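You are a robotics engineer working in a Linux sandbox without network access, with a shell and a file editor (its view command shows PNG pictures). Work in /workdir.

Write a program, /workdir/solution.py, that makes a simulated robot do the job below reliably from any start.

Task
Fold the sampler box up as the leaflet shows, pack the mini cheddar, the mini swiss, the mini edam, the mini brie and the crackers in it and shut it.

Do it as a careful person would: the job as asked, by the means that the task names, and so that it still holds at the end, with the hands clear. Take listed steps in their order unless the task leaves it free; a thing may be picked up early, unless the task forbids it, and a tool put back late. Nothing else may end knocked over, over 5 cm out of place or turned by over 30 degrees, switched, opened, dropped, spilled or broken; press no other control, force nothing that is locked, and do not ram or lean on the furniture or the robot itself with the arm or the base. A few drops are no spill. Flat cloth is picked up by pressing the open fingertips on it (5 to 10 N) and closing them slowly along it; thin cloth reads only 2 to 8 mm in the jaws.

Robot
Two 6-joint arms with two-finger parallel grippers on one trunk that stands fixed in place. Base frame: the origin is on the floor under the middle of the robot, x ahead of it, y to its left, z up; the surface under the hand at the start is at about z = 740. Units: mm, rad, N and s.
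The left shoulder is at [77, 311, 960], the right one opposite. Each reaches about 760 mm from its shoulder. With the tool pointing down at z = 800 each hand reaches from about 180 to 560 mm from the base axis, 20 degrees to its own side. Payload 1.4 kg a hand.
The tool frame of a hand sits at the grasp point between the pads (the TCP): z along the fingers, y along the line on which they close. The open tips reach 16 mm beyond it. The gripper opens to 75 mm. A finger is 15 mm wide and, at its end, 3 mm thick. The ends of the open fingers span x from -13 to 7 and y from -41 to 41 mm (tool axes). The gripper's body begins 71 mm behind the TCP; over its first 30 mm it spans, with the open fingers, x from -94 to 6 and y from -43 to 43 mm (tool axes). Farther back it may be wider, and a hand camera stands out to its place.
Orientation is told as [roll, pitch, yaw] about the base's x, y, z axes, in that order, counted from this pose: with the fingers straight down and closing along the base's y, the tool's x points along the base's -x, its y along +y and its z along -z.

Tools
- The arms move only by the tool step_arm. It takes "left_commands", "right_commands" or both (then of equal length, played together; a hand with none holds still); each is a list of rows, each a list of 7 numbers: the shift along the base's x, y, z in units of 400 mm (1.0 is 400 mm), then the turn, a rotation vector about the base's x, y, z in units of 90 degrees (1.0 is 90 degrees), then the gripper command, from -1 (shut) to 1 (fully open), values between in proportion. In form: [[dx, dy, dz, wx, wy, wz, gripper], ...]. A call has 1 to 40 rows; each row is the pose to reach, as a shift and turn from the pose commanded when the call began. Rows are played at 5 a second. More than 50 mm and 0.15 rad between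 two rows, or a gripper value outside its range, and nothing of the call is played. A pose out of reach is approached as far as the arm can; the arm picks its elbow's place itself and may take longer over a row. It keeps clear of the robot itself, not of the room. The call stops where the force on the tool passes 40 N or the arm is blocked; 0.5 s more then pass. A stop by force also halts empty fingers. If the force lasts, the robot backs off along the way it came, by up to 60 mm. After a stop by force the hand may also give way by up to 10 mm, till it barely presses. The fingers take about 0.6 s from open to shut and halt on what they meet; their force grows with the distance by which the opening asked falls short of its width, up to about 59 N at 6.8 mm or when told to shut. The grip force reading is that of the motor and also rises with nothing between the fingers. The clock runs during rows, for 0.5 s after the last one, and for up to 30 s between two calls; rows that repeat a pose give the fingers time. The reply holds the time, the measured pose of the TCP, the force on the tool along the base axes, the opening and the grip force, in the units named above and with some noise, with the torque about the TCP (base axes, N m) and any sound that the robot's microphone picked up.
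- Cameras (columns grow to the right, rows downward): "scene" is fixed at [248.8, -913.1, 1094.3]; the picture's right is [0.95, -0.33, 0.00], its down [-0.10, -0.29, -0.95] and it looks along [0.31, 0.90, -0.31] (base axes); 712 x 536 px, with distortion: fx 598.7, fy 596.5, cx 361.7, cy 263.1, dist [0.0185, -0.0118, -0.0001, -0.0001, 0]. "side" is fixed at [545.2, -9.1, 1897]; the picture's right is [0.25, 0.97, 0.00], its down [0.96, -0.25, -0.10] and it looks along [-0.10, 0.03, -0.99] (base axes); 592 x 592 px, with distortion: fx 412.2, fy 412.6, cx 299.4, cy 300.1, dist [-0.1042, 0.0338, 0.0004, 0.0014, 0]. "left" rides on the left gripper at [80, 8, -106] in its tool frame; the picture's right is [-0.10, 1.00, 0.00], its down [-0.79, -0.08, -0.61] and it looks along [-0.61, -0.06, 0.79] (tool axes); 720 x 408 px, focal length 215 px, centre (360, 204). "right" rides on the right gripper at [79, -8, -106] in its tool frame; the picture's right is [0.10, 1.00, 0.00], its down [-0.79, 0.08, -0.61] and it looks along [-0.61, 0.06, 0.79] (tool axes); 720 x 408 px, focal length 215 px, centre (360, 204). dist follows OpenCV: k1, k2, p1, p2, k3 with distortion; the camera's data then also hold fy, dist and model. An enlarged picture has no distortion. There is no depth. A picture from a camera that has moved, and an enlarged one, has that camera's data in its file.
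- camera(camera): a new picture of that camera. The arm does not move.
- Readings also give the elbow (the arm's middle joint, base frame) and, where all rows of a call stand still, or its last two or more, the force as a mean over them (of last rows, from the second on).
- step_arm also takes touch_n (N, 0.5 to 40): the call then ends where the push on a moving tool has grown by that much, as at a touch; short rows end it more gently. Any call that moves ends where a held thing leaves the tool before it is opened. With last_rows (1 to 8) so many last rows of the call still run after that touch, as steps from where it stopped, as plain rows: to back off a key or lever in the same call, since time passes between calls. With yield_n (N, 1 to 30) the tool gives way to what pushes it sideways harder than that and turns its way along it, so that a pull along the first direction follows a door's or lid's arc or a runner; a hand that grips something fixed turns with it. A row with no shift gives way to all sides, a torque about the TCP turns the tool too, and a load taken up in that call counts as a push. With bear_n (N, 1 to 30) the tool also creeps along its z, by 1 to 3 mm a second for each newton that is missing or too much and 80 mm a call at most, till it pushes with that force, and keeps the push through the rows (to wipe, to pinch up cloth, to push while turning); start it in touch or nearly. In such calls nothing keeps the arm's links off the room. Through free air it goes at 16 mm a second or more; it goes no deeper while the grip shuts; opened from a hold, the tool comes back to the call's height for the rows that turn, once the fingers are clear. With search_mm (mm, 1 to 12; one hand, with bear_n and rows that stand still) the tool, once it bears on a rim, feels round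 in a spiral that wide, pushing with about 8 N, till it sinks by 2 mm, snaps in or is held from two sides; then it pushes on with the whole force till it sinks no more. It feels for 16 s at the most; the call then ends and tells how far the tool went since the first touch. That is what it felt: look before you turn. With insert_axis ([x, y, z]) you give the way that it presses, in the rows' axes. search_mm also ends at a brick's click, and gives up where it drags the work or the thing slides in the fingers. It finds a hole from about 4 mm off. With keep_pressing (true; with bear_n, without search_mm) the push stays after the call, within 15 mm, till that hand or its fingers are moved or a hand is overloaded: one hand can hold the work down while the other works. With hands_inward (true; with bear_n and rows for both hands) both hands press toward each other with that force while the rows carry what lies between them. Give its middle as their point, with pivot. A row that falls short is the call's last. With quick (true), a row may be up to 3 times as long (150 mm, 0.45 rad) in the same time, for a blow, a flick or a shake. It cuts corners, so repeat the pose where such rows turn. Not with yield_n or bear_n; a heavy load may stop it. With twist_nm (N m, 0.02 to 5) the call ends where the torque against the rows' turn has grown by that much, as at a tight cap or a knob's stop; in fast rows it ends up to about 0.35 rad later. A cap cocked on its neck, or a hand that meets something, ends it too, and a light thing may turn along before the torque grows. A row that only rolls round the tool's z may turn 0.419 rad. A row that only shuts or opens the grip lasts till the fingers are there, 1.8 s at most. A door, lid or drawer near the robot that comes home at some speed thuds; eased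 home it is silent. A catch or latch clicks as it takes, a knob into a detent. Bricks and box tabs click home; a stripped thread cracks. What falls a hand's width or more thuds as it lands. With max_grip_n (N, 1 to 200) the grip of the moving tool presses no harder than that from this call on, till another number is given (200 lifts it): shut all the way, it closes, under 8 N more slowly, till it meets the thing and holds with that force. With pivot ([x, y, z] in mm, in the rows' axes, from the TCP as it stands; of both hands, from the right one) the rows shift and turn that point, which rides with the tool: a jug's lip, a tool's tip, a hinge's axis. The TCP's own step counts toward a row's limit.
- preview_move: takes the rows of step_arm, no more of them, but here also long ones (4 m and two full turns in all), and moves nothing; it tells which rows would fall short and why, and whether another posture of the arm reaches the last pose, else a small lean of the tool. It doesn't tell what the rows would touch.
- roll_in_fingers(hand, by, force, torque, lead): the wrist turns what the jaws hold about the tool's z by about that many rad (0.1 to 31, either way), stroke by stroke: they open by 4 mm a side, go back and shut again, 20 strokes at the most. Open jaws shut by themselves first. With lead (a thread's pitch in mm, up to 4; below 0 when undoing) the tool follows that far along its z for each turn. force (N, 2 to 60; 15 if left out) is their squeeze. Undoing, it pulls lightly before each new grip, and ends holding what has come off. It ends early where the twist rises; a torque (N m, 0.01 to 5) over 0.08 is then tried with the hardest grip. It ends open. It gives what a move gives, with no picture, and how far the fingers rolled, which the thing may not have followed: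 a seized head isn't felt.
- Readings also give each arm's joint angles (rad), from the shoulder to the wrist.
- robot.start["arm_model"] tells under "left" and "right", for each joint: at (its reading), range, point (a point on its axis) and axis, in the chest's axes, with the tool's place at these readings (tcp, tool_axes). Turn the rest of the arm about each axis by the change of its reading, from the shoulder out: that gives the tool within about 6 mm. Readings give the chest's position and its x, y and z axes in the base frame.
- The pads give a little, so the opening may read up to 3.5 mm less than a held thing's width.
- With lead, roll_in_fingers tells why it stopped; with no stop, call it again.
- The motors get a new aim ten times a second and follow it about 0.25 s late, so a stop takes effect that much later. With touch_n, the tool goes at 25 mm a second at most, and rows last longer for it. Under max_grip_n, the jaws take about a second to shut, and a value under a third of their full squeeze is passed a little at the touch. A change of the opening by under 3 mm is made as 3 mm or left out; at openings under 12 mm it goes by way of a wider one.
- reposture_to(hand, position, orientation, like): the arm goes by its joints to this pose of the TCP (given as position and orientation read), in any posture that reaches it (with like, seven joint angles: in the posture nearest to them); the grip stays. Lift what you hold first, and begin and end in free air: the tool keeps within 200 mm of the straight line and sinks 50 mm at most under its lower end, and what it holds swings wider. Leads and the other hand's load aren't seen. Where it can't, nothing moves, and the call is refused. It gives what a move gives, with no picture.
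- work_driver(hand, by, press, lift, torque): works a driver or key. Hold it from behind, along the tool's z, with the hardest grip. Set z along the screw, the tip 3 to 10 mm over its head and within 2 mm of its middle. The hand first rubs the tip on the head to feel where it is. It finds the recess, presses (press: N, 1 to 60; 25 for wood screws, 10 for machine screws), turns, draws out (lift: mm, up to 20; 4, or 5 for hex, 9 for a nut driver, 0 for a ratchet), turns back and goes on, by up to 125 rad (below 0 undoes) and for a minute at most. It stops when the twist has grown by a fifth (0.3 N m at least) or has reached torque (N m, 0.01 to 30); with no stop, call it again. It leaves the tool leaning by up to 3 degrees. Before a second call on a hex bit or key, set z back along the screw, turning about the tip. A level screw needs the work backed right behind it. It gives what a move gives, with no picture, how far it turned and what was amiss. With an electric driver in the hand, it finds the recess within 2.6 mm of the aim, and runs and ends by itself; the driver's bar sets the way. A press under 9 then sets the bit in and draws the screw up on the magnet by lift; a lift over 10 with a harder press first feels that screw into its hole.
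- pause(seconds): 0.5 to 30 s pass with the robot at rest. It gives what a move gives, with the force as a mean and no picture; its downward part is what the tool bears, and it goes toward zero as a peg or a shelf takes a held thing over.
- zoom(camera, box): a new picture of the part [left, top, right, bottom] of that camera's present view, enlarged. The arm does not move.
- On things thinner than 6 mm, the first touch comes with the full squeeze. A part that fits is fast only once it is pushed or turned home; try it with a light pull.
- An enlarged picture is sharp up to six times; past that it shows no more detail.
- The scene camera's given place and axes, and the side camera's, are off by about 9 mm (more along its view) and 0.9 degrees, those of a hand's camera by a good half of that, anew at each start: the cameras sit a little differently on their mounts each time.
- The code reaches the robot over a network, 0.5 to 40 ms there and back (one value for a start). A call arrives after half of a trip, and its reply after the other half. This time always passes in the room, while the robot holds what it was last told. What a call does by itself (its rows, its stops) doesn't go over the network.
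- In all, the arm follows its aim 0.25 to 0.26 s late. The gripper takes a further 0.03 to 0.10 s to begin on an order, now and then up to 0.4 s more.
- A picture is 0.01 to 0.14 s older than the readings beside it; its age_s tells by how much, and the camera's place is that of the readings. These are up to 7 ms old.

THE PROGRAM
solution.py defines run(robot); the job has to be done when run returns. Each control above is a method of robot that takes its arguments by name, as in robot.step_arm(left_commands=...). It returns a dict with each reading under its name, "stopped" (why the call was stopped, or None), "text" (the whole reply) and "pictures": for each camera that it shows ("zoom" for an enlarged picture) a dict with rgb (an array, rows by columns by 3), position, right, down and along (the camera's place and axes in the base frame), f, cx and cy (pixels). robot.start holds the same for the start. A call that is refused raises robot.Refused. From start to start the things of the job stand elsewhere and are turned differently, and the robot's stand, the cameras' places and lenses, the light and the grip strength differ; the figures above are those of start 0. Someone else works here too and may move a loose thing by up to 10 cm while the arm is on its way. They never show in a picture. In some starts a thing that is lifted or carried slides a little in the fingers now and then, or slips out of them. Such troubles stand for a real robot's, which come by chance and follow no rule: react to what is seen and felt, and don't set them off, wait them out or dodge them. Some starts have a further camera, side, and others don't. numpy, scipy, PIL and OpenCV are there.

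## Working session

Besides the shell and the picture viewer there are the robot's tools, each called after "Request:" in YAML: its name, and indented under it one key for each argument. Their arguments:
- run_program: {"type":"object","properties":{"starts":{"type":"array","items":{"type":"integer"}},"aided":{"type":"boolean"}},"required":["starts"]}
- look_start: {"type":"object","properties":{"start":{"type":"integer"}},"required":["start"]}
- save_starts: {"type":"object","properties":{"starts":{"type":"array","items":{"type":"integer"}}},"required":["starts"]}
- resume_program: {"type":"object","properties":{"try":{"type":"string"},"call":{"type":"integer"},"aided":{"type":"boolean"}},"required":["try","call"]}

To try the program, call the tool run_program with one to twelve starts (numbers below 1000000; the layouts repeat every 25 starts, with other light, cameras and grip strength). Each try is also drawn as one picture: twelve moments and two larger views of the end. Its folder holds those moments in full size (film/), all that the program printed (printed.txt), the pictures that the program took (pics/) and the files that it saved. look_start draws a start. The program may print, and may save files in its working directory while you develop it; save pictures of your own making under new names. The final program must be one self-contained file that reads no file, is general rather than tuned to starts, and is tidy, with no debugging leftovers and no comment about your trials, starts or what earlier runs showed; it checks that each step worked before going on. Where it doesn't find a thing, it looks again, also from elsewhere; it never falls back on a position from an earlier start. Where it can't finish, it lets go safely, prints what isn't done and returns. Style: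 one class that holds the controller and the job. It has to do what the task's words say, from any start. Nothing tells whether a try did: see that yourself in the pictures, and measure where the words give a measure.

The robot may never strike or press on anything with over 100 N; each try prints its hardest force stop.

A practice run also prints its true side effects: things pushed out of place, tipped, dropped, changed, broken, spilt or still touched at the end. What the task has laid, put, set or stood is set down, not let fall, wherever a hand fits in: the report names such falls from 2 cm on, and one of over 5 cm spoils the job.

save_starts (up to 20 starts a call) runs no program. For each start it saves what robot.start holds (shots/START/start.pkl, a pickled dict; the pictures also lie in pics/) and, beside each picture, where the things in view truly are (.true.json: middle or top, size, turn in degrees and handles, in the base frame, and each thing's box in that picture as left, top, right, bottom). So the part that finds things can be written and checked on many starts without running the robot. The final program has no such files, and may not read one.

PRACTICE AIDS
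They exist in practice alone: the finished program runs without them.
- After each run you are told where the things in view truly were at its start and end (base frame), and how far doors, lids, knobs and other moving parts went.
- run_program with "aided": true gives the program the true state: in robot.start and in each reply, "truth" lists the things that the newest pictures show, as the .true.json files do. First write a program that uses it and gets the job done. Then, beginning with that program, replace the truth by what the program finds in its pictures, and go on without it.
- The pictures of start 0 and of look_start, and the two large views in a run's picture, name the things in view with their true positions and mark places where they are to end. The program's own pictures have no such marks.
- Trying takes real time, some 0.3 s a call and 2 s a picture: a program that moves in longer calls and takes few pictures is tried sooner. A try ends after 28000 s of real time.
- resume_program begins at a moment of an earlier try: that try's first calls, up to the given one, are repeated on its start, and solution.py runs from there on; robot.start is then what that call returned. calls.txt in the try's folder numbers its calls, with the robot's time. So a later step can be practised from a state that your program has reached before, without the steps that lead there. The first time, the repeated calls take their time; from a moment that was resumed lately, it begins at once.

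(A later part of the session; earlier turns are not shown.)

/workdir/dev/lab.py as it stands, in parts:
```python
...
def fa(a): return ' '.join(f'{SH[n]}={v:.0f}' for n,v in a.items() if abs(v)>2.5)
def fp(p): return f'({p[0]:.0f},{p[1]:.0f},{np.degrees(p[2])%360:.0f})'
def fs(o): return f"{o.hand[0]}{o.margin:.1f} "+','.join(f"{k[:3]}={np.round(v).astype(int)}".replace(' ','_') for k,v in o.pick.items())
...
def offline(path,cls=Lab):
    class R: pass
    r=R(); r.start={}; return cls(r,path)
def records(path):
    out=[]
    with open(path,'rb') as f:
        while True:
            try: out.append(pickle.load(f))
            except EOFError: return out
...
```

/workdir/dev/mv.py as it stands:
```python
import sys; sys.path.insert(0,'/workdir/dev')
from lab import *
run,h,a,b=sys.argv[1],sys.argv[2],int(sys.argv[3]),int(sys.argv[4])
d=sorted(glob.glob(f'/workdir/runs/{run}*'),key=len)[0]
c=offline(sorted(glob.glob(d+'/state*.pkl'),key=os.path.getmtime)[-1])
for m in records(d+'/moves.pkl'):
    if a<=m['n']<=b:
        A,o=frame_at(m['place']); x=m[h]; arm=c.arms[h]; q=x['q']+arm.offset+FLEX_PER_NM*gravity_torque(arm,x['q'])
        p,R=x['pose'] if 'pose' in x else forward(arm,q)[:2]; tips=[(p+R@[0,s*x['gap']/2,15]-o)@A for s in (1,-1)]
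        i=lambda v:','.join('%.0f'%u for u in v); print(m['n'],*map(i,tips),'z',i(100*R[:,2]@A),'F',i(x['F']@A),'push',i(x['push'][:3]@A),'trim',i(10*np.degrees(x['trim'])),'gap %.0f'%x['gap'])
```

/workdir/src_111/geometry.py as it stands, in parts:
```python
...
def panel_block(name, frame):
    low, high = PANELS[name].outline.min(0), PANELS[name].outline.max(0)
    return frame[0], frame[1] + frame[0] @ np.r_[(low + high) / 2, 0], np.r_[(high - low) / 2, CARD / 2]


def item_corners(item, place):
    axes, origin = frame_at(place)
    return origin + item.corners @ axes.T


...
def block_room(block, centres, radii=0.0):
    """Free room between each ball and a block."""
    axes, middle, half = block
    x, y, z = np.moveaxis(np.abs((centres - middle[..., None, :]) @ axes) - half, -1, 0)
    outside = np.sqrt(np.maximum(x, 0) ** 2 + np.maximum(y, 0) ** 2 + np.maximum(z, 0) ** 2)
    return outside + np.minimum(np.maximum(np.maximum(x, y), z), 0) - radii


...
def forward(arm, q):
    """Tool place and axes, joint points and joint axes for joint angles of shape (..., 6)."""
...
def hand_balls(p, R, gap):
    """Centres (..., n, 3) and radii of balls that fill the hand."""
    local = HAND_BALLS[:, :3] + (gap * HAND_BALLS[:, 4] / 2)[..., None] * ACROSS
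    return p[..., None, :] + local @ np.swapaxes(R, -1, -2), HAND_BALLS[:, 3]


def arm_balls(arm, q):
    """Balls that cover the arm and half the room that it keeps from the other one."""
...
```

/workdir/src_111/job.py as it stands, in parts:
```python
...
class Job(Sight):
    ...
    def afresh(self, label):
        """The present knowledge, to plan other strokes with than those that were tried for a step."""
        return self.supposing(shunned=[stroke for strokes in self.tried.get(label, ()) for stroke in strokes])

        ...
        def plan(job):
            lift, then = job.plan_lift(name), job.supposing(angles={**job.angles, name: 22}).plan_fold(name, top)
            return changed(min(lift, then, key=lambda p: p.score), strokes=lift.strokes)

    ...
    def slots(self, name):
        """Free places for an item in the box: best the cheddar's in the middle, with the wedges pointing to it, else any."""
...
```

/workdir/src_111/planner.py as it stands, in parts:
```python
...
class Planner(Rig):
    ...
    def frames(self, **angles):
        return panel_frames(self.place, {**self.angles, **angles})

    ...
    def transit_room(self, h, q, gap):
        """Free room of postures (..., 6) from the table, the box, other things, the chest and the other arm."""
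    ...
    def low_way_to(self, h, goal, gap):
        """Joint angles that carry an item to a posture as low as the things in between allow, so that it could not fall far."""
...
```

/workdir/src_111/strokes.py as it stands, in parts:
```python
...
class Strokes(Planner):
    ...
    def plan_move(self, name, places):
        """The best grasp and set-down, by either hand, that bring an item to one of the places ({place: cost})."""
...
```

```bash
cd /workdir; cd dev; cat > t_c.py <<'E'
from lab import *
d='/workdir/runs/111_start300'; c=offline(d+'/state2261.pkl'); c.place=[r for r in records(d+'/obs.pkl') if r['kind']=='observe' and r['shots'][0]['n']>2261][0]['place']
name='swiss'; plan=c.afresh('pack the swiss').plan_move(name,c.slots(name)); pick,put=plan.strokes; h=pick.hand
print(fs(pick),fs(put),fp(c.place),fa(c.angles))
M={m['n']:m for m in records(d+'/moves.pkl')}
q0=pick.q[1]; c.joints=lambda hh,j=c.joints: q0 if hh==h else j(hh)
p,R=forward(c.arms[h],pick.q[2])[:2]; c.carrying=SimpleNamespace(name=name,corners=(item_corners(c.items[name],c.items[name].place)-p)@R,opening=42)
W=c.low_way_to(h,put.q[0],46); P,Rs=forward(c.arms[h],W)[:2]; room=c.transit_room(h,W,46)
for q,p,r in zip(W,P,room): print(p.round(),np.degrees(q).round(),'%.0f'%r)
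for n in ('flap','wing+','wing-','lid'):
    R,m,half=panel_block(n,c.frames()[n]); print(n,m.round(),(np.abs(R)@half).round())
print(np.degrees(c.arms[h].offset))
E
python t_c.py; sed -n 2290,2293p ../runs/111_start300/calls.txt
```

```text
r4.3 pla=[_394_-451____1],gri=[__1__33_-14] r1.2 pla=[427_-33___6],gri=[__1__33_-14] (387,18,179) front=90 inner=100 back=30 flap=57 s+=89 fe+=90 be+=84 w+=85 s-=88 fe-=90 be-=88 w-=97 top=80
[ 400. -434.  785.] [-29.  32. 113.  30.  58. -78.] 16
[ 415. -428.  785.] [-27.  34. 109.  31.  60. -74.] 14
[ 430. -422.  785.] [-24.  37. 104.  33.  62. -69.] 13
[ 445. -414.  800.] [-21.  37.  99.  37.  64. -64.] 27
[ 459. -405.  800.] [-19.  39.  95.  38.  66. -60.] 27
[ 473. -395.  800.] [-16.  42.  90.  40.  68. -55.] 26
[ 487. -384.  800.] [-14.  44.  86.  41.  70. -50.] 25
[ 500. -371.  800.] [-12.  46.  82.  43.  72. -46.] 25
[ 511. -358.  800.] [ -9.  49.  78.  44.  74. -41.] 25
[ 522. -343.  800.] [ -7.  51.  74.  45.  76. -37.] 18
[ 531. -327.  800.] [ -4.  53.  70.  46.  79. -32.] 22
[ 539. -311.  815.] [ -2.  53.  66.  50.  81. -28.] 31
[ 545. -294.  845.] [  0.  53.  59.  57.  83. -23.] 28
[ 549. -276.  845.] [  3.  54.  56.  57.  85. -19.] 16
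[ 552. -257.  845.] [  5.  55.  55.  57.  87. -14.] 16
[ 553. -239.  845.] [  8.  56.  53.  57.  89. -10.] 25
[ 553. -220.  830.] [10. 57. 56. 54. 91. -5.] 23
[ 551. -201.  815.] [12. 57. 58. 50. 93. -0.] 19
[ 547. -182.  845.] [15. 55. 55. 55. 95.  4.] 18
[ 542. -164.  860.] [17. 54. 54. 57. 97.  9.] 18
[ 535. -146.  860.] [20. 52. 57. 55. 99. 13.] 18
[ 527. -129.  860.] [ 22.  51.  60.  53. 101.  18.] 22
[ 518. -113.  860.] [ 25.  49.  63.  51. 103.  22.] 29
[507. -97. 845.] [ 27.  48.  69.  46. 105.  27.] 27
[496. -82. 830.] [ 30.  47.  74.  41. 107.  32.] 20
[484. -68. 830.] [ 32.  45.  78.  39. 109.  36.] 15
[471. -55. 830.] [ 35.  43.  81.  37. 112.  41.] 14
[458. -42. 830.] [ 37.  41.  85.  34. 114.  46.] 16
[445. -30. 830.] [ 40.  40.  88.  32. 116.  50.] 24
[445. -30. 834.] [ 40.  39.  88.  33. 116.  50.] 27
flap [ 381. -303.  879.] [87.  5. 22.]
wing+ [ 289. -203.  833.] [ 5. 90. 62.]
wing- [ 472. -207.  832.] [ 6. 90. 62.]
lid [ 383. -215.  813.] [94. 88. 46.]
[ 0.1 -0.1 -0.8 -5.1 -1.4 -0.7]
2290 1788.0 s step_arm
2291 1788.1 s preview_move
2292 1795.3 s step_arm
2293 1795.3 s camera
```

```bash
cd /workdir; sed -n '/^def arm_balls/,/^def apart/p;/^def hand_balls/,/^$/p' src/geometry.py; grep -n "HAND_\|IS_TIP" src/geometry.py | head; cd dev; cat >> t_c.py <<'E'
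print()
for q in W[10:]:
    links=arm_balls(c.arms[h],q); p,R=forward(c.arms[h],q)[:2]; C,r=hand_balls(p,R,46); load=p+c.carrying.corners@R.T; out=[]
    for tag,(cc,rr) in dict(hand=(C,r),link=(links[0][3:13],links[1][3:13]-12),load=(load,np.full(len(load),3))).items():
        d,n,i=min((block_room(panel_block(n,f),cc,rr).min(),n,block_room(panel_block(n,f),cc,rr).argmin()) for n,f in c.frames().items()); out.append(f'{tag}{i} {n} {d:.0f}')
    print(p.round(),*out,sep=' | ')
E
python t_c.py | tail -20; python ob.py 111_start300 2311 scene,side
```

```text
def hand_balls(p, R, gap):
    """Centres (..., n, 3) and radii of balls that fill the hand."""
    local = HAND_BALLS[:, :3] + (gap * HAND_BALLS[:, 4] / 2)[..., None] * ACROSS
    return p[..., None, :] + local @ np.swapaxes(R, -1, -2), HAND_BALLS[:, 3]

def arm_balls(arm, q):
    """Balls that cover the arm and half the room that it keeps from the other one."""
    p, R, points, axes = forward(arm, q)
    normal, wrist = axes[..., 1, :], points[..., 4, :]
    shoulder, elbow, fore = (points[..., i, :] - normal * dot(points[..., i, :] - wrist, normal) for i in (1, 2, 3))
    crook = elbow + 30 * np.cross(unit(fore - elbow), normal)
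    links = ([(shoulder + u * (elbow - shoulder), 56) for u in (0.5, 0.7, 0.85)] + [(elbow, 68), (fore, 54), (wrist, 48)]
             + [(crook + u * (fore - crook), 45) for u in np.arange(0.15, 0.95, 0.15)] + [((fore + wrist) / 2, 48)])
    hand = p[..., None, :] + GUARD_BALLS[:, :3] @ np.swapaxes(R, -1, -2)
    return np.concatenate([np.stack([c for c, _ in links], -2), hand], -2), np.r_[[r for _, r in links], GUARD_BALLS[:, 3]]


def apart(first, second):
356:HAND_BALLS = np.array(finger_balls(1) + finger_balls(-1) + [(x, y, -78, 22, 0) for x in (-75, -45, -15) for y in (-22, 22)]
359:IS_TIP = HAND_BALLS[:, 2] > 0
368:    local = HAND_BALLS[:, :3] + (gap * HAND_BALLS[:, 4] / 2)[..., None] * ACROSS
369:    return p[..., None, :] + local @ np.swapaxes(R, -1, -2), HAND_BALLS[:, 3]
[ 531. -327.  800.] | hand25 wing- 22 | link2 flap 98 | load9 lid 66
[ 539. -311.  815.] | hand25 wing- 31 | link2 flap 110 | load11 lid 48
[ 545. -294.  845.] | hand63 flap 28 | link2 flap 136 | load10 lid 31
[ 549. -276.  845.] | hand63 flap 16 | link2 flap 141 | load10 lid 25
[ 552. -257.  845.] | hand63 flap 16 | link2 wing- 147 | load10 wing- 24
[ 553. -239.  845.] | hand63 wing- 27 | link2 wing- 151 | load10 wing- 25
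[ 553. -220.  830.] | hand63 wing- 24 | link2 wing- 147 | load10 wing- 23
[ 551. -201.  815.] | hand63 wing- 25 | link2 wing- 141 | load10 wing- 19
[ 547. -182.  845.] | hand63 wing- 59 | link0 flap 165 | load10 wing- 18
[ 542. -164.  860.] | hand4 wing- 66 | link0 wing+ 172 | load10 wing- 18
[ 535. -146.  860.] | hand38 wing- 62 | link0 wing+ 179 | load0 wing- 18
[ 527. -129.  860.] | hand30 wing- 56 | link0 wing+ 187 | load0 wing- 22
[ 518. -113.  860.] | hand27 wing- 49 | link2 wing- 194 | load0 wing- 29
[507. -97. 845.] | hand27 wing- 36 | link2 wing- 185 | load0 wing- 27
[496. -82. 830.] | hand1 side- 21 | link2 wing- 176 | load8 side- 20
[484. -68. 830.] | hand1 side- 17 | link2 side- 180 | load8 side- 15
[471. -55. 830.] | hand1 side- 18 | link2 side- 180 | load6 side- 14
[458. -42. 830.] | hand1 side- 24 | link2 side- 182 | load6 side- 16
[445. -30. 830.] | hand0 side- 32 | link2 side- 185 | load4 side- 24
[445. -30. 834.] | hand0 side- 35 | link2 side- 190 | load4 side- 27
```

```bash
cd /workdir/dev; python - <<'E'
import cv2,numpy as np
a=[cv2.imread(f'/workdir/runs/111_start301/sb{n}.jpg') for n in (1253,1525)]
cv2.imwrite('m.png',np.vstack([np.hstack([x[:400,:1200],x[400:,:600]]) for x in a]))
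E
python mv.py 111_start301 left 1222 1256 | cut -c1-130; echo; python mv.py 111_start301 left 1312 1345 | cut -c1-130
```

```text
1223 0,-171,25 0,-128,68 z 1,71,-71 F -3,-2,-2 push 0,2,-1 trim -1,-2,-7,1,-1,-0 gap 60
1225 -1,-161,30 -1,-119,72 z -0,71,-71 F -3,-2,-1 push -0,3,-2 trim -3,-7,-4,-2,-2,1 gap 60
1227 -1,-150,33 -1,-110,73 z -0,71,-71 F -3,-2,-1 push -0,3,-2 trim -4,-7,-6,2,-2,2 gap 56
1229 -2,-137,37 -1,-101,74 z 0,71,-71 F -5,-2,-1 push -0,3,-2 trim -4,-7,-8,2,-2,1 gap 52
1231 -1,-122,42 -0,-88,77 z 0,72,-70 F -2,-1,-1 push -0,4,-1 trim -4,-7,-5,-1,-3,2 gap 49
1233 -0,-110,44 -1,-77,76 z -0,70,-71 F -3,-4,0 push -0,4,-1 trim -5,-6,-4,-3,3,4 gap 46
1235 -0,-103,45 -1,-67,75 z 1,64,-77 F -3,-5,1 push 0,6,-1 trim -5,-4,-5,-3,10,1 gap 46
1237 -0,-99,46 -0,-59,69 z -0,51,-86 F -0,-3,1 push -0,5,-2 trim -5,-5,-0,-8,16,1 gap 46
1239 0,-102,47 0,-59,63 z -1,34,-94 F 1,-3,5 push -0,3,-4 trim -6,-3,-0,-8,21,-1 gap 46
1241 -0,-103,43 -0,-60,59 z -0,35,-94 F 4,-3,8 push -0,3,-4 trim -5,3,-2,-15,25,-1 gap 46
1243 2,-104,48 2,-59,57 z 1,20,-98 F 4,-3,11 push 0,2,-5 trim -5,6,-5,-19,24,-3 gap 46
1245 -0,-105,48 -0,-60,57 z 0,20,-98 F 2,-3,13 push 0,2,-5 trim -1,10,-4,-33,30,2 gap 46
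1247 1,-102,53 1,-59,53 z -0,-2,-100 F 5,-3,15 push 0,2,-5 trim -0,13,-1,-49,30,4 gap 42
1249 0,-103,50 0,-61,50 z 0,-0,-100 F 3,-5,18 push 0,2,-5 trim -1,20,2,-69,27,6 gap 42
1251 -8,-104,3 -9,-62,3 z -3,-0,-100 F 1,0,4 push 0,2,-6 trim -1,20,6,-75,22,7 gap 43
1253 -8,-99,15 -7,-57,15 z -4,-0,-100 F -1,-1,-1 push 0,2,-6 trim -1,-8,-5,-38,22,-1 gap 42

1313 -24,-106,39 -24,-63,52 z 0,29,-96 F 4,-1,1 push -0,3,-4 trim -7,-6,-14,4,15,-2 gap 45
1315 -25,-105,44 -25,-61,48 z 0,8,-100 F 5,-1,2 push 0,2,-5 trim -7,-9,-18,2,5,-2 gap 45
1317 -28,-102,40 -28,-60,40 z -1,-0,-100 F 2,-1,3 push 0,2,-6 trim -4,-12,-15,-9,4,1 gap 42
1319 -32,-103,32 -32,-61,32 z -2,1,-100 F 2,-1,5 push -0,2,-6 trim -4,-11,-15,-16,5,0 gap 42
1321 -31,-103,32 -31,-63,32 z -2,0,-100 F 1,-4,6 push -0,2,-6 trim -4,-11,-11,-25,2,0 gap 40
1323 -34,-103,24 -34,-66,24 z -3,-0,-100 F 1,-3,6 push -0,3,-7 trim -3,-11,-9,-25,-2,0 gap 37
1325 -33,-103,22 -33,-66,22 z -3,-0,-100 F 0,-4,6 push -0,3,-7 trim -3,-9,-7,-32,-4,1 gap 37
1327 -35,-106,16 -36,-75,17 z -4,0,-100 F 0,-1,1 push -0,3,-5 trim -2,-8,-7,-32,-9,1 gap 31
1329 -35,-103,15 -35,-72,15 z -4,1,-100 F -0,-1,1 push -0,3,-5 trim -2,-8,-7,-32,-9,1 gap 31
1331 -35,-101,10 -35,-70,10 z -4,2,-100 F 1,-3,8 push -0,3,-5 trim -2,-8,-7,-32,-9,1 gap 31
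1333 -35,-102,9 -35,-71,10 z -3,1,-100 F 0,-4,6 push -0,3,-5 trim -2,-5,-6,-31,-8,2 gap 31
1335 -37,-104,14 -37,-87,15 z -3,2,-100 F -2,-4,-1 push -0,3,2 trim 1,-6,-4,-29,-8,2 gap 17
1337 -34,-104,10 -34,-88,9 z -3,-0,-100 F -0,0,1 push -0,3,2 trim 2,-3,3,-26,-8,1 gap 16
1339 -36,-102,11 -36,-86,11 z -4,1,-100 F -0,-0,0 push -0,3,2 trim 2,-3,3,-26,-8,1 gap 16
1341 -35,-98,9 -35,-81,10 z -4,1,-100 F -4,-3,6 push -0,3,2 trim 2,-3,3,-26,-8,1 gap 17
1343 -36,-106,12 -36,-97,12 z -3,0,-100 F -6,1,1 push 0,0,0 trim 0,0,0,0,0,0 gap 8
1345 -34,-99,10 -34,-90,10 z -3,0,-100 F -5,-2,-0 push 0,0,0 trim 0,0,0,0,0,0 gap 9
```

View /workdir/dev/m.png

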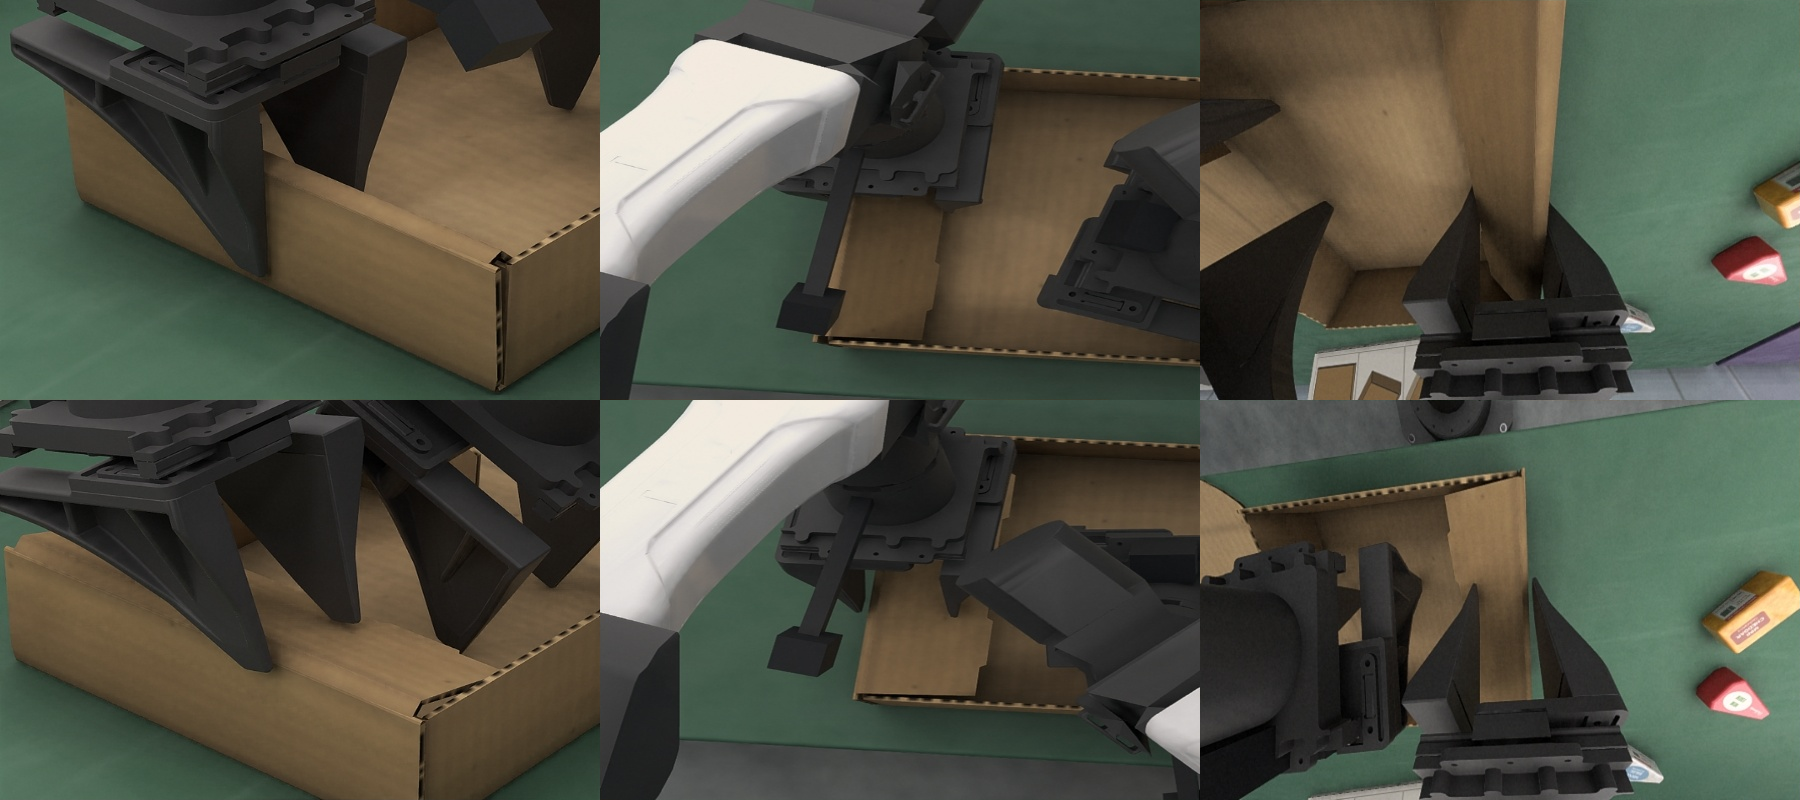

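```bash
cd /workdir; ls; wc -l src/*.py; cat dev/x_grip2.py
```

```text
dev
pics
runs
shots
solution.py
src
src_093
src_095
src_098
src_104
src_105
src_111
start0
   461 src/geometry.py
   498 src/job.py
   195 src/planner.py
   224 src/rig.py
   200 src/sight.py
   433 src/strokes.py
   496 src/vision.py
  2507 total
import sys; sys.path.insert(0,'/workdir/dev')
from lab import *
S=int(os.getcwd().split('start')[-1])
LEAD,ASK=[(6.2,40.7),(6.2,40.7),(3.3,40.7),(9.3,40.7),(6.2,40.4),(3.3,40.4),(6.2,40.7),(6.2,40.7),(3.3,40.7),(6.2,41.0)][S//25]
class Grip(Lab):
    def rows(s,h,gap,n,**o):
        t=s.reply['time_s']; r=s.call('step_arm',**{h+'_commands':[[0]*6+[gap/37.5-1]]*n},**o); s.opening[h]=gap
        if r['stopped']: s.command[h]=s.read_joints(h)
        return f"{s.reply['time_s']-t:.1f}s {s.gap(h):.1f}/{s.squeeze(h):.1f}"+(' CRACK' if 'crack' in r['text'] else '')+(' stop' if r['stopped'] else '')
    def work(s):
        s.mark=s.calls; s.observe(); h='right'; s.log('set',LEAD,ASK)
        for _ in range(4): s.log('free',s.rows(h,66,3,max_grip_n=200),s.rows(h,ASK+LEAD,3),s.rows(h,ASK,3,max_grip_n=2),s.rows(h,ASK,2))
        s.rows(h,75,3,max_grip_n=200)
        name='crackers'; pick,put=s.plan_move(name,s.spare_places(name)).strokes
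        h,(over,near,down)=pick.hand,pick.keys
        s.arrive(pick,name); s.approach(pick); s.follow({h:[down]},1,4); out=[]
        for i in range(50):
            k=changed(down,tip=down.tip+down.R[:,1]*s.chance.uniform(-3,3),R=turn(UP*rad(s.chance.uniform(-3,3)))@down.R,opening=60)
            s.follow({h:[k]},1,max_grip_n=200)
            o=[s.rows(h,ASK+LEAD,3),s.rows(h,ASK,3,max_grip_n=2),s.rows(h,ASK,2)]
            s.log(i,*o)
            if 'CRACK' in ''.join(o): break
            s.rows(h,60,2,max_grip_n=200)
        return False
def run(robot):
    Grip(robot).go()
```

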